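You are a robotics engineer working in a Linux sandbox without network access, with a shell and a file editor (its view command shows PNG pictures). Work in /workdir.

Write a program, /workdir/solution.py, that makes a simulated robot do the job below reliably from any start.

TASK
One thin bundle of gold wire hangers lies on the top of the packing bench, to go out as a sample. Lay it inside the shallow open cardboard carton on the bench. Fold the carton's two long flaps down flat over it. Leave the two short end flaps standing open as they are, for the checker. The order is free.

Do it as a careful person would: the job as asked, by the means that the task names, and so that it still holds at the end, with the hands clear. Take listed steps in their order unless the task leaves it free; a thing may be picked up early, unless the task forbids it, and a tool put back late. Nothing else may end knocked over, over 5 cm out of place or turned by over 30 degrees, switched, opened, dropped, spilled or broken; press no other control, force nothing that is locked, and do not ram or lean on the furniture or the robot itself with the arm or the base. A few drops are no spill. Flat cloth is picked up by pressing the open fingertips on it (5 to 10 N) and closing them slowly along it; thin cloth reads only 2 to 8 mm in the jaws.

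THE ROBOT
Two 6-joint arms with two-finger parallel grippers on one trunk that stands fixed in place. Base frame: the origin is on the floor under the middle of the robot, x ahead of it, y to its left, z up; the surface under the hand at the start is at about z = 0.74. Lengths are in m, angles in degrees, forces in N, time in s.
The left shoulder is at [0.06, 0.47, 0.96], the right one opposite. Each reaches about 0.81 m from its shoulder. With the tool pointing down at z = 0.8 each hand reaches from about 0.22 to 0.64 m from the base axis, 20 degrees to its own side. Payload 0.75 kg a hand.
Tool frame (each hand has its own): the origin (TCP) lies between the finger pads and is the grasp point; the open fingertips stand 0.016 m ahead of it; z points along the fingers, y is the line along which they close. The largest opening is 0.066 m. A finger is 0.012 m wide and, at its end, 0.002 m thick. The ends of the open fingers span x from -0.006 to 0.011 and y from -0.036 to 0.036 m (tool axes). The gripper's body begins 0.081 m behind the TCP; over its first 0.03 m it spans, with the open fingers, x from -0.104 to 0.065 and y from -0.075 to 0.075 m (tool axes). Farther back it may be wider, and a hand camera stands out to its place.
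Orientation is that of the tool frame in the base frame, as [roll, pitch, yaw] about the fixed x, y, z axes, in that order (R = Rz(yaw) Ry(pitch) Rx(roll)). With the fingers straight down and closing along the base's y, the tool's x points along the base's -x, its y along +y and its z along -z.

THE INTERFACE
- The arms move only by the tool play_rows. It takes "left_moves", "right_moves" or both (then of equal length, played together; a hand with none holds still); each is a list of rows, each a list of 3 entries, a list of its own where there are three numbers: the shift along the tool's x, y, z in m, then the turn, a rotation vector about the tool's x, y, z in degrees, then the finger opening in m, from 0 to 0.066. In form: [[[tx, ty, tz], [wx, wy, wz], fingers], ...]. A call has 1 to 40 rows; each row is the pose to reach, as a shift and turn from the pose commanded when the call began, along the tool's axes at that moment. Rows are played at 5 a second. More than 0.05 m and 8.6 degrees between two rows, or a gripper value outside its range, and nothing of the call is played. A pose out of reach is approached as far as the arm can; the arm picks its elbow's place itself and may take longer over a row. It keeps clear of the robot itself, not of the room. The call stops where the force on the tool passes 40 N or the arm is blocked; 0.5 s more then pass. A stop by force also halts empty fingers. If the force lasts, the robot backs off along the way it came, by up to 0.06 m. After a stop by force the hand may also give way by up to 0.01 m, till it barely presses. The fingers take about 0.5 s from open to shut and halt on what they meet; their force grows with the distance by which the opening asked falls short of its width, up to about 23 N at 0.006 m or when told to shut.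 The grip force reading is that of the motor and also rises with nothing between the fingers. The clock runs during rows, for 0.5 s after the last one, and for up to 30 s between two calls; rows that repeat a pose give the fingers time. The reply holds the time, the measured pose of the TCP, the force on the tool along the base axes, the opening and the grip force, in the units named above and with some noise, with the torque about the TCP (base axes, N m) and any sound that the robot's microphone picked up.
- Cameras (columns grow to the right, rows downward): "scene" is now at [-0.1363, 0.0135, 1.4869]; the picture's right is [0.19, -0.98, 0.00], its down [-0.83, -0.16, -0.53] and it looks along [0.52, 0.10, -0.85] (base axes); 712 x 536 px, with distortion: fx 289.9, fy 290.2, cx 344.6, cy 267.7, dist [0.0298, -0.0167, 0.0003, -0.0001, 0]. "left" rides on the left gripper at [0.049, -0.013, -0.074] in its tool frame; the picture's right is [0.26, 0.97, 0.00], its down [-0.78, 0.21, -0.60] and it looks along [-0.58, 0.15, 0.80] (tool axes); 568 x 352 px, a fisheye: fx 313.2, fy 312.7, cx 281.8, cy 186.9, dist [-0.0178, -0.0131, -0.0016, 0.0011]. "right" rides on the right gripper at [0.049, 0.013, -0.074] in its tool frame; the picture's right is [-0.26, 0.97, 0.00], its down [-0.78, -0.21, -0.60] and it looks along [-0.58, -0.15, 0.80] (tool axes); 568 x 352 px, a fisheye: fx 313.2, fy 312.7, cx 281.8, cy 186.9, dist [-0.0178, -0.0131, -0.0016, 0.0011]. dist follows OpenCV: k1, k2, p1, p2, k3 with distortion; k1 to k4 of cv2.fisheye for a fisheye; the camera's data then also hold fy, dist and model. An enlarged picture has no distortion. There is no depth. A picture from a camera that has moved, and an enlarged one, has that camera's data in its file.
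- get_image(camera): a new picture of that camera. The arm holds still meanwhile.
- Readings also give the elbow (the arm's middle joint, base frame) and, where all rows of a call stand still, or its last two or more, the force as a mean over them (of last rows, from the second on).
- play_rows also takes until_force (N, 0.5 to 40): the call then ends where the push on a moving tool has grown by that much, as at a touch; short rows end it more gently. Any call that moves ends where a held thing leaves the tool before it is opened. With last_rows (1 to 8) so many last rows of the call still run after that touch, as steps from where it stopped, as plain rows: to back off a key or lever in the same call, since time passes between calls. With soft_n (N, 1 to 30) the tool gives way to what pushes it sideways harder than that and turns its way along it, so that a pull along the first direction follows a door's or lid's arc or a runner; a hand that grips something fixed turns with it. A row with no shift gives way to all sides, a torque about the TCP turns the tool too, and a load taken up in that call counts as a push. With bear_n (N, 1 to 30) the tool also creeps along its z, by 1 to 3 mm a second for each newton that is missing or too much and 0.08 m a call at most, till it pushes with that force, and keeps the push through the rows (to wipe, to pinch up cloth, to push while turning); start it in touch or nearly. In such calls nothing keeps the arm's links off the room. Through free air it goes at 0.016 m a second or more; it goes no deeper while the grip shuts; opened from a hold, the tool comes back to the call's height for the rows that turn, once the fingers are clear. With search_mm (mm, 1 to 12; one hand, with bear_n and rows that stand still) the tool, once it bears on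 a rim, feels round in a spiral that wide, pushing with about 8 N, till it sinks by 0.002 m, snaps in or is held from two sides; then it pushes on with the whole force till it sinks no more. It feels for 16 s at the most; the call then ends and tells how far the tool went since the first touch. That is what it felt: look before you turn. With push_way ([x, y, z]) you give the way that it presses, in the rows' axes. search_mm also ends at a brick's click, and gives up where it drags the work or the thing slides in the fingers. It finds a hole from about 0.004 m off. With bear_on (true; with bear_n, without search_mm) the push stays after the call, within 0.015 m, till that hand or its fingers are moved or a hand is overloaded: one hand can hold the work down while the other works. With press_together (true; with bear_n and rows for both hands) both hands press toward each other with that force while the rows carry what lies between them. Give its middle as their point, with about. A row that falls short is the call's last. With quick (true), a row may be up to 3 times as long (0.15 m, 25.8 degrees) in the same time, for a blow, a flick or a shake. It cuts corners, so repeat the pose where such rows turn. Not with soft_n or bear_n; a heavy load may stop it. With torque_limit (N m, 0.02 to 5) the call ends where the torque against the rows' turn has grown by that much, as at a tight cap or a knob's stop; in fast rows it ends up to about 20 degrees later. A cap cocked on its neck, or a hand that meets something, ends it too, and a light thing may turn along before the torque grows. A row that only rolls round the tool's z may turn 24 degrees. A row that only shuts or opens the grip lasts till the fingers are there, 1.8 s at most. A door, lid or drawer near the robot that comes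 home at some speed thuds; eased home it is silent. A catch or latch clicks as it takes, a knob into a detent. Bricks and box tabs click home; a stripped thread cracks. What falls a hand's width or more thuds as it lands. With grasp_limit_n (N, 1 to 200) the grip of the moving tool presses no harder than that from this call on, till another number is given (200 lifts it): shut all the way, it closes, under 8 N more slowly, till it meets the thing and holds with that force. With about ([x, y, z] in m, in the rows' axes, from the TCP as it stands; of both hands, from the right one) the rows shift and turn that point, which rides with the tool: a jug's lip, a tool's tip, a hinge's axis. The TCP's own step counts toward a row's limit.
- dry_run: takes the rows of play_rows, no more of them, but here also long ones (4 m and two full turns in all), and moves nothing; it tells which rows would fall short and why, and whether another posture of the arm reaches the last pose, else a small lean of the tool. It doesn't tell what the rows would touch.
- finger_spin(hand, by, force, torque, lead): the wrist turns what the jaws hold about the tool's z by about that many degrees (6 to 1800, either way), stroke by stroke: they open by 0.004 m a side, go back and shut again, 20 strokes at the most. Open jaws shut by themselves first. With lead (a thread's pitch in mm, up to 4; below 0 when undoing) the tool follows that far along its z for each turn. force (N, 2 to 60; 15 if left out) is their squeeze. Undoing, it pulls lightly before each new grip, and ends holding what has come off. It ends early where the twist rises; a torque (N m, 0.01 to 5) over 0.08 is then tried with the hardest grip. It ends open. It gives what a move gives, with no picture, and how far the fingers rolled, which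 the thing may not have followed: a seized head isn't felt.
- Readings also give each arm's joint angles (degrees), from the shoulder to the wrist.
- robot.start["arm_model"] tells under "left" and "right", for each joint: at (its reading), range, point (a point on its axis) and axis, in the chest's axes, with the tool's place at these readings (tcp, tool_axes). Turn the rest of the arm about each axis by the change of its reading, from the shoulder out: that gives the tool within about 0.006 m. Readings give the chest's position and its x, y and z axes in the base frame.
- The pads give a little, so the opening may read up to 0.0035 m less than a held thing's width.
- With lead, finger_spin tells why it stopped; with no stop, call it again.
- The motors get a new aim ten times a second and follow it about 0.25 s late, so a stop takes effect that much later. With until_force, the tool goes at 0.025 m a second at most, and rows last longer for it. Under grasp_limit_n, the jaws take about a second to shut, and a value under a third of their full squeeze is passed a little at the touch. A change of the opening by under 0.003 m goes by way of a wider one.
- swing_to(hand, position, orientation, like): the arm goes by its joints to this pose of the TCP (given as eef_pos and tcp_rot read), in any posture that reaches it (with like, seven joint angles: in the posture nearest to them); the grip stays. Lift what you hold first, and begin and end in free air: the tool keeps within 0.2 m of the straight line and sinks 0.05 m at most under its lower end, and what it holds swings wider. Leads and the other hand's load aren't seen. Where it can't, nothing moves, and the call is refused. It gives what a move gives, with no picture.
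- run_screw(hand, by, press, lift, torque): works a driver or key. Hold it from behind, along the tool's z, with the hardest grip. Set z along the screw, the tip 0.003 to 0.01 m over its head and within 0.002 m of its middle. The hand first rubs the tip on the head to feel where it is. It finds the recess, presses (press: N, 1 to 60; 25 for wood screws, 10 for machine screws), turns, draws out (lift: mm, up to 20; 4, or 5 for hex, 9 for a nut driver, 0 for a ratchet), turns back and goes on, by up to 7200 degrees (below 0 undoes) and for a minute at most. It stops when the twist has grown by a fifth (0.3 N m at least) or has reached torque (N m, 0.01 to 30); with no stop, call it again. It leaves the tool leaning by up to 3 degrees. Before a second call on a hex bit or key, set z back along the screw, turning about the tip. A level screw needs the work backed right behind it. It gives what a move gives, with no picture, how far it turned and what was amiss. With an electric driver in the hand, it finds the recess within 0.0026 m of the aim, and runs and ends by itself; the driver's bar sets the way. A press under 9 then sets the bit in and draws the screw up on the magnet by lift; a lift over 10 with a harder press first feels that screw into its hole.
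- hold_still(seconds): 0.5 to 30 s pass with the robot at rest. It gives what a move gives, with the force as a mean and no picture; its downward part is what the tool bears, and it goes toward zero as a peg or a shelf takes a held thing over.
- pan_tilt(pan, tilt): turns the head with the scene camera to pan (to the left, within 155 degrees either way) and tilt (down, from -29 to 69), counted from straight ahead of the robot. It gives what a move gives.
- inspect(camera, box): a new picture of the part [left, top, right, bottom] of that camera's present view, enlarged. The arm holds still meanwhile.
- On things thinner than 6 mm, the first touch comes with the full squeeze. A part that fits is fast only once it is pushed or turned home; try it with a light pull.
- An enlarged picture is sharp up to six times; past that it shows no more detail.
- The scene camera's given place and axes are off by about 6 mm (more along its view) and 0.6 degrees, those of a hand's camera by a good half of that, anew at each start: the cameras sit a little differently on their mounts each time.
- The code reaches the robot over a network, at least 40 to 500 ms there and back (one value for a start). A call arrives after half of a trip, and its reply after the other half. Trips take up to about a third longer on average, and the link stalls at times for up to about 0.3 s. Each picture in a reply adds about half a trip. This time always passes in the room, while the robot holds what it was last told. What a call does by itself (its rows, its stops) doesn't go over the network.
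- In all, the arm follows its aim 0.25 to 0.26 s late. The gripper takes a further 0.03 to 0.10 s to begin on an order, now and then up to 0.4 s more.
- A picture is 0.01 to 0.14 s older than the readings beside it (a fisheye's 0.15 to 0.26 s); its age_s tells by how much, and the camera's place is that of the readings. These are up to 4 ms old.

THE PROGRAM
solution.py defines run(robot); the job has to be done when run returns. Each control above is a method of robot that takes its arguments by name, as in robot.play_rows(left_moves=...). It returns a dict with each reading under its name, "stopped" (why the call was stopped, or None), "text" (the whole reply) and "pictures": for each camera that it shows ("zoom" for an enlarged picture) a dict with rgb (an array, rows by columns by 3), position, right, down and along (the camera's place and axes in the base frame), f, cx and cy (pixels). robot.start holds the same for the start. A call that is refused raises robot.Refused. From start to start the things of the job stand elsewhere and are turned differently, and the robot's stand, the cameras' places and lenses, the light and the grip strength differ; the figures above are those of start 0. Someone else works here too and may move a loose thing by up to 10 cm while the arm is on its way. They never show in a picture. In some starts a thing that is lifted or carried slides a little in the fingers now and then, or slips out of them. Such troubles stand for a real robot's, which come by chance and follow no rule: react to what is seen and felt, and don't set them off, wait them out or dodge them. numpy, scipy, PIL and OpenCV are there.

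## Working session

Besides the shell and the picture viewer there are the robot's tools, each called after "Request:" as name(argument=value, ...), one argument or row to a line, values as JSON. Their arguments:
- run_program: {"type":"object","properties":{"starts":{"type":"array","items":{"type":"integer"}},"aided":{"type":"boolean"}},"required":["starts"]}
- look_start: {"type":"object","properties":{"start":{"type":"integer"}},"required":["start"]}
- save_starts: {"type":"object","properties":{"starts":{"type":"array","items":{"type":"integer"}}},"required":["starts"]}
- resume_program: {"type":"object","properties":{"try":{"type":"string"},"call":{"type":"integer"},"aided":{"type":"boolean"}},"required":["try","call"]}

Start 0 reads:
clock: 0.0
left_eef_pos: [0.3666, 0.2017, 1.0048]
left_tcp_rot: [179.5, -0.5, 179.9]
left_contact_force: [0.0, -0.1, -0.3]
left_wrist_torque: [-0.04, -0.06, -0.01]
left_grip_width: 0.0661
left_finger_force: 0.0
left_joint angles: [41.2, 10.4, 0.0, 87.3, 0.0, 83.1, 41.1]
left_elbow: [0.1457, 0.3974, 1.2427]
right_eef_pos: [0.3333, -0.1191, 1.0307]
right_tcp_rot: [-179.4, -0.4, -179.9]
right_contact_force: [0.5, 0.5, -0.3]
right_wrist_torque: [-0.02, 0.05, -0.01]
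right_grip_width: 0.0659
right_finger_force: 0.1
right_joint angles: [52.1, 17.6, 0.0, 72.0, 0.0, 91.2, 51.9]
right_elbow: [0.1466, -0.3538, 1.2278]
chest position: [0.0002, -0.0002, 0.9601]
chest axes: [[1.0, -0.0002, 0.0], [0.0002, 1.0, 0.0], [0.0, 0.0, 1.0]]
head pan, tilt: [10.8, 58.0]
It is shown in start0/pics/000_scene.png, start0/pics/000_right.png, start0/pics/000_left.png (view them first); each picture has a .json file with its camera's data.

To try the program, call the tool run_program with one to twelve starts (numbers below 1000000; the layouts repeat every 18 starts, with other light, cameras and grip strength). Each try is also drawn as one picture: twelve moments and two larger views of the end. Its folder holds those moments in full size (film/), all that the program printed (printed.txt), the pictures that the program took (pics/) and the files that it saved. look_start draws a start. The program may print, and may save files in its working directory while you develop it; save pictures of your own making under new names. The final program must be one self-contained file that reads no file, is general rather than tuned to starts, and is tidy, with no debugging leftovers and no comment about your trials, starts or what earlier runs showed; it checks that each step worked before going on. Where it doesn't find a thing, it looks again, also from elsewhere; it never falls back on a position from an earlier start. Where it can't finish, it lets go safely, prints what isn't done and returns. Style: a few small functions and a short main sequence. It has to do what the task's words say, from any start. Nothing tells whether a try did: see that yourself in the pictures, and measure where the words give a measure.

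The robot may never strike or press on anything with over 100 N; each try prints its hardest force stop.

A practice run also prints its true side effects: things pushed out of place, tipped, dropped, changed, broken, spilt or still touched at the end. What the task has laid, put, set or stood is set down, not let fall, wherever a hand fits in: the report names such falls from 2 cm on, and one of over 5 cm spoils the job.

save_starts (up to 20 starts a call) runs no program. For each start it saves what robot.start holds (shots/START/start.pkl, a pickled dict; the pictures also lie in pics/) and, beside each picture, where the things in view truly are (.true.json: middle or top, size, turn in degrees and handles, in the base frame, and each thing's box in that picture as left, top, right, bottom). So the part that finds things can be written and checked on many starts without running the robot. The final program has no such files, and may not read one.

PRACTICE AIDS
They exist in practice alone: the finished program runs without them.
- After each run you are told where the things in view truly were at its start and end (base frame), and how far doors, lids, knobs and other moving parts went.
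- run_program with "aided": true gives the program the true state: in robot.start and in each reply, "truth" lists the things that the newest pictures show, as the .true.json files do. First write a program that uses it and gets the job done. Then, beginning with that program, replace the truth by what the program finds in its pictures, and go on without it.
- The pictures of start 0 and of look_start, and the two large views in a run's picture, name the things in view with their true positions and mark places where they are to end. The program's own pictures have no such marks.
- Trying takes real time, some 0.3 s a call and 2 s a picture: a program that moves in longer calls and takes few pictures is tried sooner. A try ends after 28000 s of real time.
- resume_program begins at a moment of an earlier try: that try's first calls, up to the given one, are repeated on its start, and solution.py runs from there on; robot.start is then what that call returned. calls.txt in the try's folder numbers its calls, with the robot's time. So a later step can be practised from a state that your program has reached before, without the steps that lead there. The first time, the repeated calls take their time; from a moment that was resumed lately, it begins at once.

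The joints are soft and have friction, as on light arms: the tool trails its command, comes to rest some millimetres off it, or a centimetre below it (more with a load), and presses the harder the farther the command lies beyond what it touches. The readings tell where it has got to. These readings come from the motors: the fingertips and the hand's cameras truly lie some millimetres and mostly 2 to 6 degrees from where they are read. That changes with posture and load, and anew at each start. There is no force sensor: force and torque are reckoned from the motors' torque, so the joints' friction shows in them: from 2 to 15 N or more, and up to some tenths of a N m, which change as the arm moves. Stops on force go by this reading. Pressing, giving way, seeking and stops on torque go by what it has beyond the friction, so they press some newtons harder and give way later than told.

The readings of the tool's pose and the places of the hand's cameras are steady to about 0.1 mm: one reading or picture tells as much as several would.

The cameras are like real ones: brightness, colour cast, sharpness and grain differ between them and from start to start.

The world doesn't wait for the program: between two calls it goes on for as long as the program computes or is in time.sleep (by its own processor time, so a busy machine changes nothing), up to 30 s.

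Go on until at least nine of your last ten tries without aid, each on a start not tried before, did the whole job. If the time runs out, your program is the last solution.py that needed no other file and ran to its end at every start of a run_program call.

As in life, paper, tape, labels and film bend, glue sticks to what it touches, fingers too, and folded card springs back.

```bash
cd /workdir; ls -laR . | head -50; for f in start0/pics/*.json; do echo $f; cat $f; echo; done; nproc; python3 -V
```

```text
.:
total 16
drwxr-xr-x  4 agent agent 4096 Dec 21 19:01 .
drwxr-xr-x 22 root  root  4096 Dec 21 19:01 ..
drwxr-xr-x  2 agent agent 4096 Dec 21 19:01 pics
drwxr-xr-x  3 agent agent 4096 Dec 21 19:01 start0

./pics:
total 8
drwxr-xr-x 2 agent agent 4096 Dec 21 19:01 .
drwxr-xr-x 4 agent agent 4096 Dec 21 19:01 ..

./start0:
total 12
drwxr-xr-x 3 agent agent 4096 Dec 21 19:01 .
drwxr-xr-x 4 agent agent 4096 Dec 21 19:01 ..
drwxr-xr-x 2 agent agent 4096 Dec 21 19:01 pics

./start0/pics:
total 1072
drwxr-xr-x 2 agent agent   4096 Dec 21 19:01 .
drwxr-xr-x 3 agent agent   4096 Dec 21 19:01 ..
-rw-r--r-- 1 agent agent    272 Jan  1  1970 000_left.json
-rw-r--r-- 1 agent agent 273900 Jan  1  1970 000_left.png
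-rw-r--r-- 1 agent agent    278 Jan  1  1970 000_right.json
-rw-r--r-- 1 agent agent 268215 Jan  1  1970 000_right.png
-rw-r--r-- 1 agent agent    275 Jan  1  1970 000_scene.json
-rw-r--r-- 1 agent agent 531726 Jan  1  1970 000_scene.png
start0/pics/000_left.json
{"position": [0.318, 0.1882, 1.0789], "right": [-0.2538, 0.9672, 0.012], "down": [0.782, 0.1979, 0.591], "along": [0.5693, 0.1593, -0.8065], "f": 313.2, "cx": 281.8, "cy": 186.9, "fy": 312.7, "dist": [-0.0178, -0.0131, -0.0016, 0.0011], "model": "fisheye", "age_s": 0.225}
start0/pics/000_right.json
{"position": [0.2858, -0.1049, 1.1048], "right": [0.2557, 0.9667, -0.0107], "down": [0.7804, -0.1998, 0.5925], "along": [0.5706, -0.1598, -0.8056], "f": 313.2, "cx": 281.8, "cy": 186.9, "fy": 312.7, "dist": [-0.0178, -0.0131, -0.0016, 0.0011], "model": "fisheye", "age_s": 0.25}
start0/pics/000_scene.json
{"position": [-0.1363, 0.0135, 1.4869], "right": [0.1874, -0.9823, 0.0], "down": [-0.8334, -0.159, -0.5294], "along": [0.52, 0.0992, -0.8484], "f": 289.9, "cx": 344.6, "cy": 267.7, "fy": 290.2, "dist": [0.0298, -0.0167, 0.0003, -0.0001, 0], "model": "radial", "age_s": 0.109}
2
Python 3.13.15
```

View /workdir/start0/pics/000_scene.png

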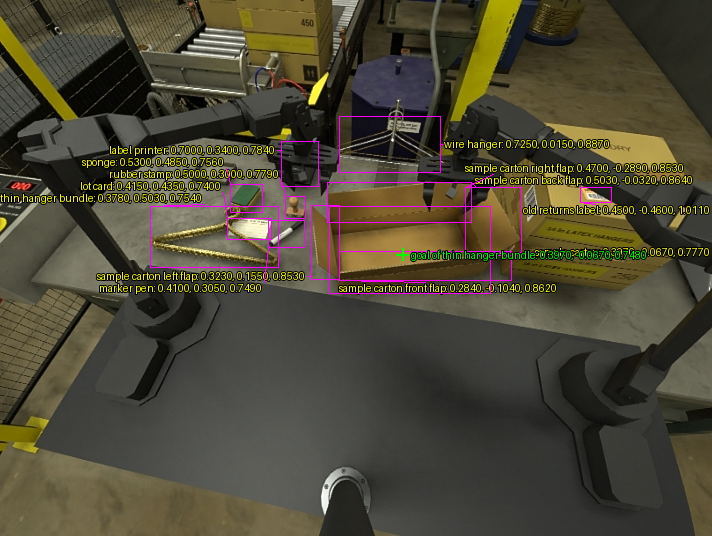

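View /workdir/start0/pics/000_right.png

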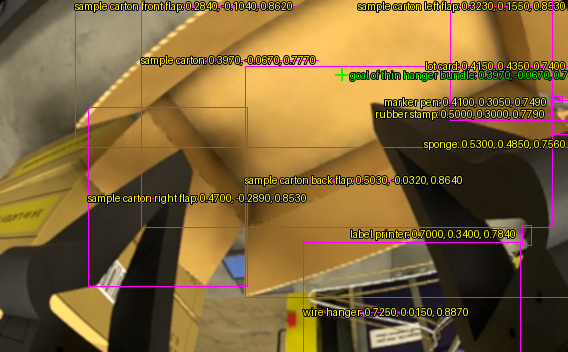

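View /workdir/start0/pics/000_left.png

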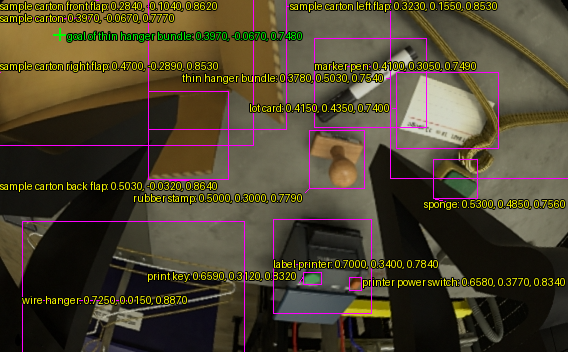

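Request:
save_starts(
  starts=[0,1,2,3,4,5,6,7,8,9,10,11,12,13,14,15,16,17],
)

```text
shots/0: start.pkl, pics/000_scene.true.json, pics/000_right.true.json, pics/000_left.true.json
shots/1: start.pkl, pics/000_scene.true.json, pics/000_right.true.json, pics/000_left.true.json
shots/2: start.pkl, pics/000_scene.true.json, pics/000_right.true.json, pics/000_left.true.json
shots/3: start.pkl, pics/000_scene.true.json, pics/000_right.true.json, pics/000_left.true.json
shots/4: start.pkl, pics/000_scene.true.json, pics/000_right.true.json, pics/000_left.true.json
shots/5: start.pkl, pics/000_scene.true.json, pics/000_right.true.json, pics/000_left.true.json
shots/6: start.pkl, pics/000_scene.true.json, pics/000_right.true.json, pics/000_left.true.json
shots/7: start.pkl, pics/000_scene.true.json, pics/000_right.true.json, pics/000_left.true.json
shots/8: start.pkl, pics/000_scene.true.json, pics/000_right.true.json, pics/000_left.true.json
shots/9: start.pkl, pics/000_scene.true.json, pics/000_right.true.json, pics/000_left.true.json
shots/10: start.pkl, pics/000_scene.true.json, pics/000_right.true.json, pics/000_left.true.json
shots/11: start.pkl, pics/000_scene.true.json, pics/000_right.true.json, pics/000_left.true.json
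shots/12: start.pkl, pics/000_scene.true.json, pics/000_right.true.json, pics/000_left.true.json
shots/13: start.pkl, pics/000_scene.true.json, pics/000_right.true.json, pics/000_left.true.json
shots/14: start.pkl, pics/000_scene.true.json, pics/000_right.true.json, pics/000_left.true.json
shots/15: start.pkl, pics/000_scene.true.json, pics/000_right.true.json, pics/000_left.true.json
shots/16: start.pkl, pics/000_scene.true.json, pics/000_right.true.json, pics/000_left.true.json
shots/17: start.pkl, pics/000_scene.true.json, pics/000_right.true.json, pics/000_left.true.json
```

```bash
cd /workdir; ls shots/0 shots/0/pics; cat shots/0/pics/000_scene.true.json; python3 -c "
import pickle
s=pickle.load(open('shots/0/start.pkl','rb'))
for k,v in s.items():
    if k=='pictures':
        for c,p in v.items(): print(c,{a:(b if a!='rgb' else b.shape) for a,b in p.items()})
    else: print(k,':',v)
"
```

```text
shots/0:
pics
start.pkl

shots/0/pics:
000_left.json
000_left.png
000_left.true.json
000_right.json
000_right.png
000_right.true.json
000_scene.json
000_scene.png
000_scene.true.json
{"time_s": 0.0, "things": [{"name": "thin hanger bundle", "centre": [0.378, 0.503, 0.754], "size": [0.395, 0.194, 0.027], "yaw": -90.0, "tilt": 0, "foot_top_z": [0.74, 0.768], "handles": [[0.285, 0.503, 0.756]], "box": [150, 206, 278, 267]}, {"name": "sample carton", "top": [0.397, -0.067, 0.748], "size": [0.409, 0.194], "yaw": -72.0}, {"name": "sample carton back flap", "centre": [0.503, -0.032, 0.864], "handles": [[0.508, -0.03, 0.899]], "moves": "turns", "axis": [0.31, -0.95, 0.0], "pivot": [0.495, -0.035, 0.817], "now": -10.0, "shut_open": [90.0, 0.0], "box": [327, 182, 471, 222]}, {"name": "sample carton front flap", "centre": [0.284, -0.104, 0.862], "handles": [[0.272, -0.108, 0.895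]], "moves": "turns", "axis": [-0.31, 0.95, 0.0], "pivot": [0.299, -0.099, 0.817], "now": -20.0, "shut_open": [90.0, 0.0], "box": [339, 251, 511, 280]}, {"name": "sample carton left flap", "centre": [0.323, 0.155, 0.853], "handles": [[0.318, 0.172, 0.884]], "moves": "turns", "axis": [0.95, 0.31, 0.0], "pivot": [0.331, 0.133, 0.812], "now": -30.0, "shut_open": [90.0, 0.0], "box": [311, 205, 339, 279]}, {"name": "sample carton right flap", "centre": [0.47, -0.289, 0.853], "handles": [[0.476, -0.306, 0.884]], "moves": "turns", "axis": [-0.95, -0.31, 0.0], "pivot": [0.463, -0.267, 0.812], "now": -30.0, "shut_open": [90.0, 0.0], "box": [465, 187, 521, 255]}, {"name": "marker pen", "centre": [0.41, 0.305, 0.749], "size": [0.135, 0.02, 0.018], "yaw": -35.0, "tilt": 0, "foot_top_z": [0.74, 0.758], "box": [268, 220, 304, 247]}, {"name": "sample carton", "centre": [0.397, -0.067, 0.777], "size": [0.425, 0.21, 0.075], "yaw": -72.0, "tilt": 0, "foot_top_z": [0.74, 0.815], "box": [329, 206, 490, 293]}, {"name": "rubber stamp", "centre": [0.5, 0.3, 0.779], "size": [0.062, 0.032, 0.078], "yaw": -90.0, "tilt": 0, "foot_top_z": [0.74, 0.818], "handles": [[0.5, 0.3, 0.801]], "box": [285, 196, 305, 218]}, {"name": "old returns label", "centre": [0.45, -0.46, 1.011], "size": [0.06, 0.04, 0.0], "yaw": -86.0, "tilt": 0, "foot_top_z": [1.01, 1.011], "box": [580, 187, 611, 202]}, {"name": "lot card", "centre": [0.415, 0.435, 0.74], "size": [0.127, 0.076, 0.0], "yaw": -87.0, "tilt": 0, "foot_top_z": [0.74, 0.74], "box": [227, 218, 271, 239]}, {"name": "print key", "centre": [0.659, 0.312, 0.832], "handles": [[0.659, 0.312, 0.835]], "moves": "slides", "axis": [0.0, 0.0, -1.0], "now": -0.0, "shut_open": [0.0, 0.003]}, {"name": "printer power switch", "centre": [0.658, 0.377, 0.834], "handles": [[0.658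, 0.377, 0.835]], "moves": "slides", "axis": [0.0, -1.0, 0.0], "now": 0.0, "shut_open": [0.0, 0.016]}, {"name": "sponge", "centre": [0.53, 0.485, 0.756], "corners": [[0.579, 0.507, 0.743], [0.491, 0.522, 0.743], [0.481, 0.463, 0.757], [0.569, 0.448, 0.769]], "top_z": 0.772, "box": [230, 184, 262, 212]}, {"name": "label printer", "centre": [0.7, 0.34, 0.784], "size": [0.11, 0.18, 0.088], "yaw": -90.0, "tilt": 0, "foot_top_z": [0.74, 0.828], "box": [281, 141, 318, 186]}, {"name": "wire hanger", "centre": [0.725, 0.015, 0.887], "size": [0.4, 0.003, 0.192], "yaw": -90.0, "tilt": 0, "foot_top_z": [0.79, 0.983], "box": [339, 116, 440, 172]}]}stopped : None
text : clock: 0.0
left_eef_pos: [0.3666, 0.2017, 1.0048]
left_tcp_rot: [179.5, -0.5, 179.9]
left_contact_force: [0.0, -0.1, -0.3]
left_wrist_torque: [-0.04, -0.06, -0.01]
left_grip_width: 0.0661
left_finger_force: 0.0
left_joint angles: [41.2, 10.4, 0.0, 87.3, 0.0, 83.1, 41.1]
left_elbow: [0.1457, 0.3974, 1.2427]
right_eef_pos: [0.3333, -0.1191, 1.0307]
right_tcp_rot: [-179.4, -0.4, -179.9]
right_contact_force: [0.5, 0.5, -0.3]
right_wrist_torque: [-0.02, 0.05, -0.01]
right_grip_width: 0.0659
right_finger_force: 0.1
right_joint angles: [52.1, 17.6, 0.0, 72.0, 0.0, 91.2, 51.9]
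right_elbow: [0.1466, -0.3538, 1.2278]
chest position: [0.0002, -0.0002, 0.9601]
chest axes: [[1.0, -0.0002, 0.0], [0.0002, 1.0, 0.0], [0.0, 0.0, 1.0]]
head pan, tilt: [10.8, 58.0]
clock : 0.0
left_eef_pos : [0.3666, 0.2017, 1.0048]
left_tcp_rot : [179.5, -0.5, 179.9]
left_contact_force : [0.0, -0.1, -0.3]
left_wrist_torque : [-0.04, -0.06, -0.01]
left_grip_width : 0.0661
left_finger_force : 0.0
left_joint angles : [41.2, 10.4, 0.0, 87.3, 0.0, 83.1, 41.1]
left_elbow : [0.1457, 0.3974, 1.2427]
right_eef_pos : [0.3333, -0.1191, 1.0307]
right_tcp_rot : [-179.4, -0.4, -179.9]
right_contact_force : [0.5, 0.5, -0.3]
right_wrist_torque : [-0.02, 0.05, -0.01]
right_grip_width : 0.0659
right_finger_force : 0.1
right_joint angles : [52.1, 17.6, 0.0, 72.0, 0.0, 91.2, 51.9]
right_elbow : [0.1466, -0.3538, 1.2278]
chest position : [0.0002, -0.0002, 0.9601]
chest axes : [[1.0, -0.0002, 0.0], [0.0002, 1.0, 0.0], [0.0, 0.0, 1.0]]
head pan, tilt : [10.8, 58.0]
scene {'position': array([-0.1363,  0.0135,  1.4869]), 'right': array([ 0.1874, -0.9823,  0.    ]), 'down': array([-0.8334, -0.159 , -0.5294]), 'along': array([ 0.52  ,  0.0992, -0.8484]), 'f': 289.9, 'cx': 344.6, 'cy': 267.7, 'fy': 290.2, 'dist': array([ 0.0298, -0.0167,  0.0003, -0.0001,  0.    ]), 'model': 'radial', 'age_s': 0.109, 'rgb': (536, 712, 3)}
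right {'position': array([ 0.2858, -0.1049,  1.1048]), 'right': array([ 0.2557,  0.9667, -0.0107]), 'down': array([ 0.7804, -0.1998,  0.5925]), 'along': array([ 0.5706, -0.1598, -0.8056]), 'f': 313.2, 'cx': 281.8, 'cy': 186.9, 'fy': 312.7, 'dist': array([-0.0178, -0.0131, -0.0016,  0.0011]), 'model': 'fisheye', 'age_s': 0.25, 'rgb': (352, 568, 3)}
left {'position': array([0.318 , 0.1882, 1.0789]), 'right': array([-0.2538,  0.9672,  0.012 ]), 'down': array([0.782 , 0.1979, 0.591 ]), 'along': array([ 0.5693,  0.1593, -0.8065]), 'f': 313.2, 'cx': 281.8, 'cy': 186.9, 'fy': 312.7, 'dist': array([-0.0178, -0.0131, -0.0016,  0.0011]), 'model': 'fisheye', 'age_s': 0.225, 'rgb': (352, 568, 3)}
arm_model : {'left': {'at': [41.19, 10.36, 0.0, 87.28, 0.01, 83.13, 41.09], 'range': [[-175.0, 175.0], [-104.0, 70.0], [0.0, 0.0], [2.0, 178.0], [-175.0, 175.0], [-105.0, 126.0], [-175.0, 175.0]], 'point': [[0.06, 0.47, -0.048], [0.06, 0.47, 0.0], [0.06, 0.47, 0.0], [0.1447, 0.3959, 0.2844], [0.2938, 0.2654, 0.2578], [0.3684, 0.2001, 0.2445], [0.3674, 0.201, 0.1398]], 'axis': [[0.0, 0.0, -1.0], [0.6586, 0.7525, 0.0], [0.0, 0.0, 0.0], [0.6586, 0.7525, 0.0], [-0.7458, 0.6527, 0.1329], [0.6586, 0.7525, -0.0001], [0.0101, -0.0087, 0.9999]], 'slides': [False, False, False, False, False, False, False], 'tcp': [0.3665, 0.2018, 0.0448], 'tool_axes': [[-1.0, 0.0009, 0.0093], [0.0009, 1.0, 0.0087], [-0.0093, 0.0087, -0.9999]]}, 'right': {'at': [52.09, 17.57, 0.0, 71.97, 0.01, 91.21, 51.94], 'range': [[-175.0, 175.0], [-104.0, 70.0], [0.0, 0.0], [2.0, 178.0], [-175.0, 175.0], [-105.0, 126.0], [-175.0, 175.0]], 'point': [[0.06, -0.47, -0.0481], [0.06, -0.47, 0.0], [0.06, -0.47, 0.0], [0.1505, -0.3538, 0.268], [0.2734, -0.196, 0.2696], [0.3348, -0.1171, 0.2704], [0.334, -0.1181, 0.1657]], 'axis': [[0.0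, 0.0, 1.0], [-0.789, 0.6144, 0.0], [0.0, 0.0, 0.0], [-0.789, 0.6144, 0.0], [0.6144, 0.789, 0.0081], [-0.789, 0.6144, 0.0001], [-0.0081, -0.0102, -0.9999]], 'slides': [False, False, False, False, False, False, False], 'tcp': [0.3333, -0.1191, 0.0707], 'tool_axes': [[-1.0, -0.0018, 0.0073], [-0.0019, 0.9999, -0.0102], [-0.0073, -0.0102, -0.9999]]}}
```

```bash
cd /workdir; python3 -c "
import json,pickle
for i in range(18):
    t=json.load(open(f'shots/{i}/pics/000_scene.true.json'))['things']
    s=pickle.load(open(f'shots/{i}/start.pkl','rb'))
    print('---',i,s['head pan, tilt'],s['pictures']['scene']['position'],s['left_eef_pos'],s['right_eef_pos'], s['arm_model']['left']['point'][1], s['chest position'])
    for o in t:
        n=o['name']
        if 'bundle' in n: print('  B',o['centre'],o['size'],o['yaw'],o['tilt'],o['foot_top_z'],o.get('handles'))
        elif n=='sample carton' and 'centre' in o: print('  C',o['centre'],o['size'],o['yaw'])
    print('  F',[(o['name'][14:],o['now']) for o in t if 'flap' in o['name']])
    print('  O',[(o['name'],o.get('centre')[:2]) for o in t if 'carton' not in o['name'] and 'bundle' not in o['name'] and 'print' not in o['name']])
"
python3 -c "
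from PIL import Image
for k in range(3):
    W=Image.new('RGB',(712*2,380*3))
    for j in range(6):
        W.paste(Image.open(f'/workdir/shots/{k*6+j}/pics/000_scene.png').crop((0,0,712,380)),((j%2)*712,(j//2)*380))
    W.save(f'/tmp/m{k}.png')
"
```

```text
--- 0 [10.8, 58.0] [-0.1363  0.0135  1.4869] [0.3666, 0.2017, 1.0048] [0.3333, -0.1191, 1.0307] [0.06, 0.47, 0.0] [0.0002, -0.0002, 0.9601]
  B [0.378, 0.503, 0.754] [0.395, 0.194, 0.027] -90.0 0 [0.74, 0.768] [[0.285, 0.503, 0.756]]
  C [0.397, -0.067, 0.777] [0.425, 0.21, 0.075] -72.0
  F [('back flap', -10.0), ('front flap', -20.0), ('left flap', -30.0), ('right flap', -30.0)]
  O [('marker pen', [0.41, 0.305]), ('rubber stamp', [0.5, 0.3]), ('old returns label', [0.45, -0.46]), ('lot card', [0.415, 0.435]), ('sponge', [0.53, 0.485]), ('wire hanger', [0.725, 0.015])]
--- 1 [7.3, 41.6] [-0.1195  0.0113  1.51  ] [0.3264, 0.1384, 1.005] [0.2665, -0.1153, 1.0842] [0.06, 0.47, 0.0] [-0.0002, 0.0001, 0.9602]
  B [0.378, 0.453, 0.754] [0.395, 0.194, 0.027] -90.0 0 [0.74, 0.768] [[0.285, 0.453, 0.756]]
  C [0.492, -0.063, 0.777] [0.425, 0.21, 0.075] -71.0
  F [('back flap', -10.0), ('front flap', -20.0), ('left flap', -30.0), ('right flap', -30.0)]
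  O [('marker pen', [0.41, 0.255]), ('rubber stamp', [0.5, 0.25]), ('lot card', [0.415, 0.385]), ('sponge', [0.53, 0.435]), ('old returns label', [0.45, -0.51])]
--- 2 [14.3, 61.1] [-0.1409  0.0168  1.4831] [0.2646, 0.1183, 1.0896] [0.2804, -0.0713, 1.0526] [0.06, 0.47, 0.0] [-0.0002, -0.0001, 0.9599]
  B [0.378, 0.503, 0.754] [0.395, 0.194, 0.027] -90.0 0 [0.74, 0.768] [[0.285, 0.503, 0.756]]
  C [0.404, -0.043, 0.777] [0.425, 0.21, 0.075] 106.0
  F [('back flap', -10.0), ('front flap', -20.0), ('right flap', -30.0), ('left flap', -30.0)]
  O [('marker pen', [0.41, 0.305]), ('old returns label', [0.45, -0.46]), ('rubber stamp', [0.5, 0.3])]
--- 3 [17.5, 57.1] [-0.1373  0.022   1.488 ] [0.3635, 0.2069, 1.0348] [0.3294, -0.1301, 1.004] [0.06, 0.47, 0.0] [0.0001, -0.0, 0.9599]
  B [0.378, 0.503, 0.754] [0.395, 0.194, 0.027] -90.0 0 [0.74, 0.768] [[0.285, 0.503, 0.756]]
  C [0.436, -0.009, 0.777] [0.425, 0.21, 0.075] -52.0
  F [('back flap', -10.0), ('front flap', -20.0), ('left flap', -30.0), ('right flap', -30.0)]
  O [('marker pen', [0.41, 0.305]), ('rubber stamp', [0.5, 0.3]), ('old returns label', [0.45, -0.46]), ('lot card', [0.415, 0.435]), ('sponge', [0.53, 0.485])]
--- 4 [7.3, 53.7] [-0.1307  0.0099  1.4926] [0.3095, 0.1737, 1.1117] [0.2633, -0.1219, 1.0992] [0.06, 0.47, 0.0] [-0.0, 0.0, 0.9598]
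  B [0.378, 0.503, 0.754] [0.395, 0.194, 0.027] -90.0 0 [0.74, 0.768] [[0.285, 0.503, 0.756]]
  C [0.432, -0.068, 0.777] [0.425, 0.21, 0.075] -116.0
  F [('back flap', -10.0), ('front flap', -20.0), ('right flap', -30.0), ('left flap', -30.0)]
  O [('old returns label', [0.45, -0.46]), ('marker pen', [0.41, 0.305]), ('rubber stamp', [0.5, 0.3])]
--- 5 [2.2, 43.7] [-0.1201  0.0034  1.5064] [0.3365, 0.11, 1.0042] [0.3669, -0.2006, 1.0371] [0.06, 0.47, 0.0] [0.0, -0.0, 0.96]
  B [0.428, 0.503, 0.754] [0.395, 0.194, 0.027] -90.0 0 [0.74, 0.768] [[0.335, 0.503, 0.756]]
  C [0.46, -0.132, 0.777] [0.425, 0.21, 0.075] 174.0
  F [('back flap', -10.0), ('front flap', -20.0), ('right flap', -30.0), ('left flap', -30.0)]
  O [('old returns label', [0.5, -0.46]), ('marker pen', [0.46, 0.305]), ('rubber stamp', [0.55, 0.3]), ('sealed cardboard box', [0.598, -0.522]), ('lot card', [0.465, 0.435])]
--- 6 [9.3, 52.6] [-0.1299  0.0127  1.494 ] [0.2733, 0.0983, 1.0739] [0.2715, -0.1008, 1.0851] [0.06, 0.47, 0.0] [-0.0002, -0.0001, 0.9601]
  B [0.378, 0.503, 0.754] [0.395, 0.194, 0.027] -90.0 0 [0.74, 0.768] [[0.285, 0.503, 0.756]]
  C [0.429, -0.059, 0.777] [0.425, 0.21, 0.075] 112.0
  F [('back flap', -10.0), ('front flap', -20.0), ('right flap', -30.0), ('left flap', -30.0)]
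  O [('marker pen', [0.41, 0.305]), ('old returns label', [0.45, -0.46]), ('rubber stamp', [0.5, 0.3])]
--- 7 [-4.3, 45.0] [-0.1218 -0.0063  1.5048] [0.3304, 0.1282, 1.0046] [0.3662, -0.2017, 1.0054] [0.06, 0.47, 0.0] [0.0, 0.0, 0.96]
  B [0.428, 0.453, 0.754] [0.395, 0.194, 0.027] -90.0 0 [0.74, 0.768] [[0.335, 0.453, 0.756]]
  C [0.5, -0.078, 0.777] [0.425, 0.21, 0.075] -70.0
  F [('back flap', -10.0), ('front flap', -20.0), ('left flap', -30.0), ('right flap', -30.0)]
  O [('marker pen', [0.46, 0.255]), ('rubber stamp', [0.55, 0.25]), ('lot card', [0.465, 0.385]), ('sealed cardboard box', [0.598, -0.572])]
--- 8 [11.9, 58.8] [-0.1375  0.0146  1.4859] [0.3012, 0.1873, 1.1317] [0.3299, -0.128, 1.0044] [0.06, 0.47, 0.0] [-0.0001, -0.0001, 0.9598]
  B [0.378, 0.553, 0.754] [0.395, 0.194, 0.027] -90.0 0 [0.74, 0.768] [[0.285, 0.553, 0.756]]
  C [0.374, -0.022, 0.777] [0.425, 0.21, 0.075] 92.0
  F [('back flap', -10.0), ('front flap', -20.0), ('left flap', -30.0), ('right flap', -30.0)]
  O [('old returns label', [0.45, -0.41]), ('sealed cardboard box', [0.548, -0.472]), ('marker pen', [0.41, 0.355]), ('rubber stamp', [0.5, 0.35])]
--- 9 [10.3, 44.6] [-0.1226  0.0154  1.5055] [0.3691, 0.1955, 1.0048] [0.3285, -0.1323, 1.0396] [0.06, 0.47, 0.0] [-0.0, 0.0002, 0.9599]
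  B [0.378, 0.503, 0.754] [0.395, 0.194, 0.027] -90.0 0 [0.74, 0.768] [[0.285, 0.503, 0.756]]
  C [0.44, -0.05, 0.777] [0.425, 0.21, 0.075] -47.0
  F [('back flap', -10.0), ('front flap', -20.0), ('left flap', -30.0), ('right flap', -30.0)]
  O [('marker pen', [0.41, 0.305]), ('rubber stamp', [0.5, 0.3]), ('old returns label', [0.45, -0.46]), ('lot card', [0.415, 0.435]), ('sponge', [0.53, 0.485])]
--- 10 [3.9, 53.2] [-0.1298  0.0053  1.4932] [0.3837, 0.6369, 1.0592] [0.3233, -0.3118, 1.094] [0.06, 0.47, 0.0] [-0.0001, 0.0, 0.9601]
  B [0.478, 0.403, 0.754] [0.395, 0.194, 0.027] -90.0 0 [0.74, 0.768] [[0.385, 0.403, 0.756]]
  C [0.526, -0.219, 0.777] [0.425, 0.21, 0.075] 17.0
  F [('back flap', -10.0), ('front flap', -20.0), ('left flap', -30.0)]
  O [('emergency stop', [0.3, 0.97]), ('drive stop button', [0.205, 0.965])]
--- 11 [2.6, 53.7] [-0.1302  0.0035  1.4926] [0.336, 0.1125, 1.0393] [0.2996, -0.189, 1.1017] [0.06, 0.47, 0.0] [-0.0001, 0.0002, 0.9601]
  B [0.428, 0.503, 0.754] [0.395, 0.194, 0.027] -90.0 0 [0.74, 0.768] [[0.335, 0.503, 0.756]]
  C [0.459, -0.129, 0.777] [0.425, 0.21, 0.075] 150.0
  F [('back flap', -10.0), ('front flap', -20.0), ('right flap', -30.0), ('left flap', -30.0)]
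  O [('old returns label', [0.5, -0.46]), ('marker pen', [0.46, 0.305]), ('rubber stamp', [0.55, 0.3])]
--- 12 [7.8, 56.6] [-0.134   0.01    1.4887] [0.2991, 0.1904, 1.1341] [0.3328, -0.1213, 1.055] [0.06, 0.47, 0.0] [0.0, -0.0001, 0.9602]
  B [0.478, 0.503, 0.754] [0.395, 0.194, 0.027] -90.0 0 [0.74, 0.768] [[0.385, 0.503, 0.756]]
  C [0.472, -0.033, 0.777] [0.425, 0.21, 0.075] 9.0
  F [('back flap', -10.0), ('front flap', -20.0), ('left flap', -30.0), ('right flap', -30.0)]
  O []
--- 13 [10.6, 55.9] [-0.1339  0.0137  1.4896] [0.3857, 0.2627, 1.0255] [0.3451, -0.0788, 1.0273] [0.06, 0.47, 0.0] [0.0001, -0.0001, 0.96]
  B [0.378, 0.503, 0.754] [0.395, 0.194, 0.027] -90.0 0 [0.74, 0.768] [[0.285, 0.503, 0.756]]
  C [0.444, -0.02, 0.777] [0.425, 0.21, 0.075] 64.0
  F [('back flap', -10.0), ('front flap', -20.0), ('left flap', -30.0), ('right flap', -30.0)]
  O [('marker pen', [0.41, 0.305]), ('rubber stamp', [0.5, 0.3]), ('lot card', [0.415, 0.435]), ('sponge', [0.53, 0.485]), ('old returns label', [0.45, -0.46])]
--- 14 [14.3, 57.5] [-0.1345  0.0184  1.484 ] [0.264, 0.1205, 1.0984] [0.3162, -0.1606, 1.0808] [0.06, 0.47, 0.0] [0.0, -0.0, 0.9601]
  B [0.378, 0.453, 0.754] [0.395, 0.194, 0.027] -90.0 0 [0.74, 0.768] [[0.285, 0.453, 0.756]]
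  C [0.464, -0.053, 0.777] [0.425, 0.21, 0.075] -96.0
  F [('back flap', -10.0), ('front flap', -20.0), ('right flap', -30.0), ('left flap', -30.0)]
  O [('old returns label', [0.45, -0.51]), ('marker pen', [0.41, 0.255]), ('rubber stamp', [0.5, 0.25])]
--- 15 [14.6, 52.6] [-0.1314  0.0197  1.4941] [0.3436, 0.0847, 1.0252] [0.3478, -0.2328, 1.0578] [0.06, 0.47, 0.0] [0.0, 0.0, 0.96]
  B [0.378, 0.453, 0.754] [0.395, 0.194, 0.027] -90.0 0 [0.74, 0.768] [[0.285, 0.453, 0.756]]
  C [0.473, -0.122, 0.777] [0.425, 0.21, 0.075] -67.0
  F [('back flap', -10.0), ('front flap', -20.0), ('left flap', -30.0), ('right flap', -30.0)]
  O [('old returns label', [0.45, -0.51]), ('marker pen', [0.41, 0.255]), ('rubber stamp', [0.5, 0.25]), ('sealed cardboard box', [0.548, -0.572]), ('lot card', [0.415, 0.385]), ('wire hanger', [0.725, -0.035])]
--- 16 [10.5, 52.0] [-0.1285  0.0145  1.4936] [0.3209, 0.1513, 1.0448] [0.3298, -0.129, 1.0405] [0.06, 0.47, 0.0] [0.0001, 0.0001, 0.9599]
  B [0.428, 0.503, 0.754] [0.395, 0.194, 0.027] -90.0 0 [0.74, 0.768] [[0.335, 0.503, 0.756]]
  C [0.447, -0.008, 0.777] [0.425, 0.21, 0.075] 130.0
  F [('back flap', -10.0), ('front flap', -20.0), ('right flap', -30.0), ('left flap', -30.0)]
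  O [('marker pen', [0.46, 0.305]), ('old returns label', [0.5, -0.46]), ('rubber stamp', [0.55, 0.3]), ('lot card', [0.465, 0.435])]
--- 17 [2.5, 48.6] [-0.1232  0.0036  1.4975] [0.3535, 0.2254, 1.0587] [0.2758, -0.0894, 1.0569] [0.06, 0.47, 0.0] [-0.0002, -0.0001, 0.9601]
  B [0.378, 0.503, 0.754] [0.395, 0.194, 0.027] -90.0 0 [0.74, 0.768] [[0.285, 0.503, 0.756]]
  C [0.425, -0.009, 0.777] [0.425, 0.21, 0.075] -61.0
  F [('back flap', -10.0), ('front flap', -20.0), ('left flap', -30.0), ('right flap', -30.0)]
  O [('marker pen', [0.41, 0.305]), ('rubber stamp', [0.5, 0.3]), ('lot card', [0.415, 0.435]), ('old returns label', [0.45, -0.46]), ('sponge', [0.53, 0.485])]
```

View /tmp/m0.png

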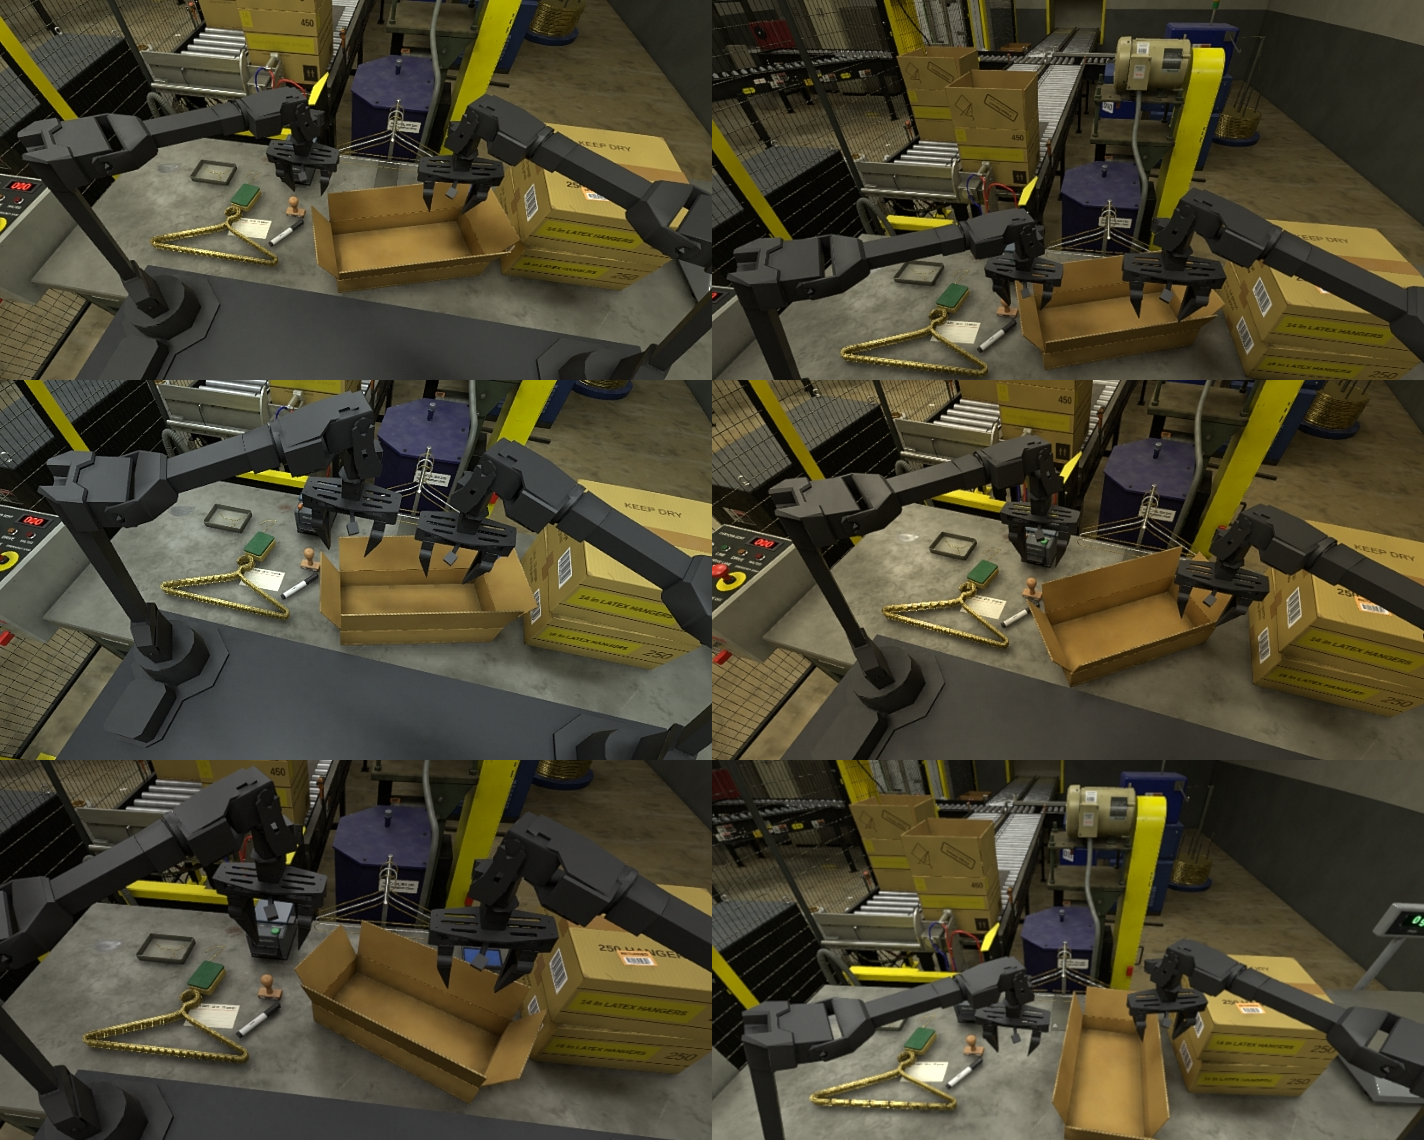

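View /tmp/m1.png

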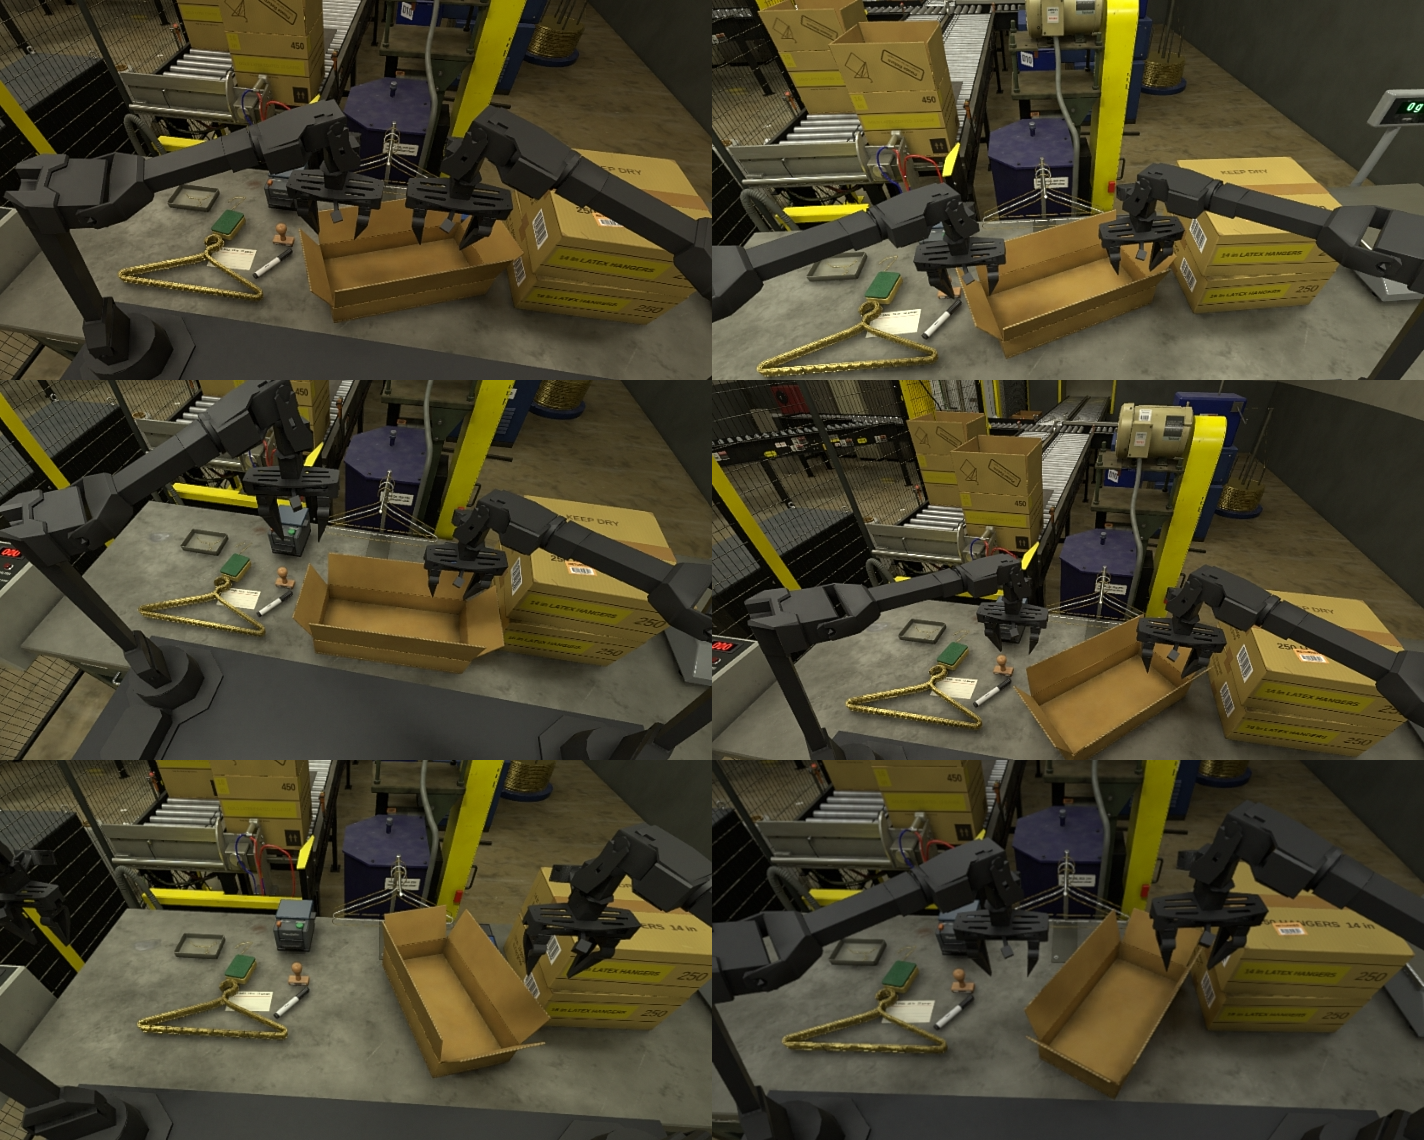

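View /tmp/m2.png

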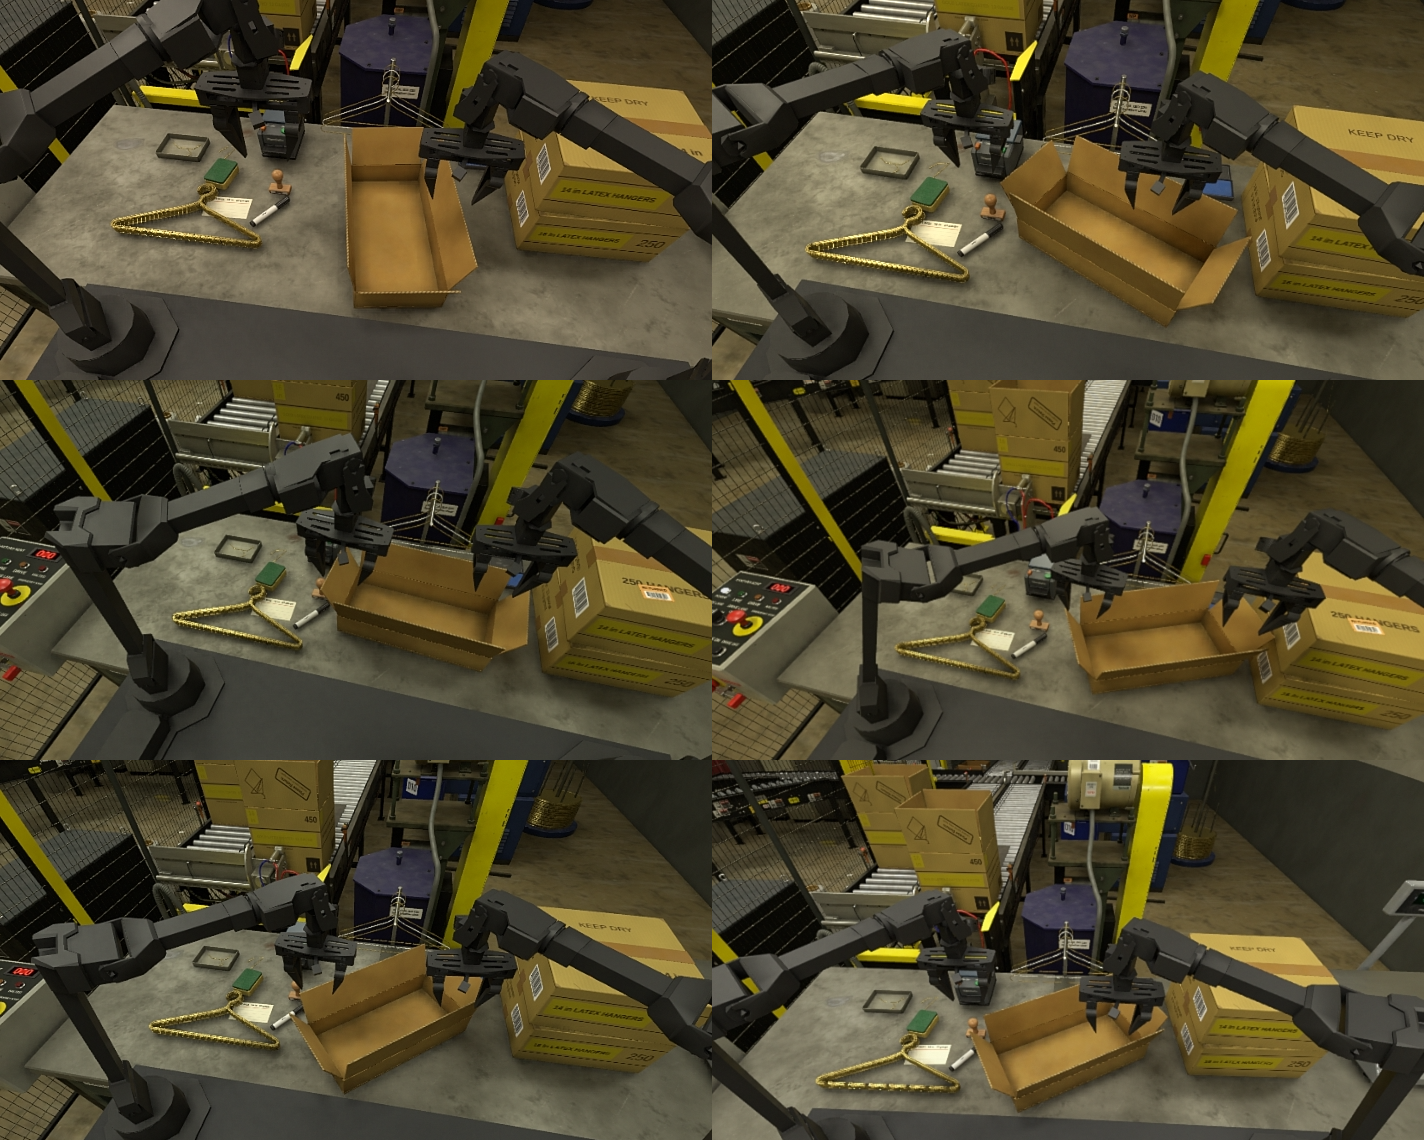

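```bash
cd /workdir; cat > solution.py <<'EOF'
import numpy as np, time, os, pickle
def run(robot):
    print(os.getcwd(), [a for a in dir(robot) if not a.startswith('_')])
    print(robot.start.keys())
    r = robot.inspect(camera='scene', box=[140,175,300,295]); print(r['text']); print({k:v for k,v in r['pictures']['zoom'].items() if k!='rgb'}, r['pictures']['zoom']['rgb'].shape, r.keys())
    r = robot.inspect(camera='scene', box=[250,80,410,200])
    r = robot.inspect(camera='scene', box=[300,150,530,310]); print({k:v for k,v in r['pictures']['zoom'].items() if k!='rgb'}, r['pictures']['zoom']['rgb'].shape)
    r = robot.play_rows(left_moves=[[[0,0.04*i,0],[0,0,0],0.066] for i in range(1,8)]); print(r['text']); print(r.keys(), r['pictures'].keys())
    r = robot.get_image(camera='left'); print(r['text'])
    r = robot.dry_run(left_moves=[[[0,-0.5,0.2],[0,0,0],0.066],[[0,-0.7,0.2],[0,0,0],0.066]]); print(r)
    r = robot.pan_tilt(pan=0, tilt=69); print(r['text'], r['pictures'].keys())
    r = robot.get_image(camera='scene')
    r = robot.swing_to(hand='right', position=[0.15,-0.05,0.95], orientation=[-90,0,0]); print(r['text'])
    r = robot.swing_to(hand='left', position=[0.2,0.2,0.95], orientation=[90,90,0]); print(r['text'])
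    r = robot.get_image(camera='scene')
    r = robot.get_image(camera='left')
    r = robot.get_image(camera='right')
    r = robot.inspect(camera='scene', box=[200,130,520,370])
EOF
```

```text
(no output)
```

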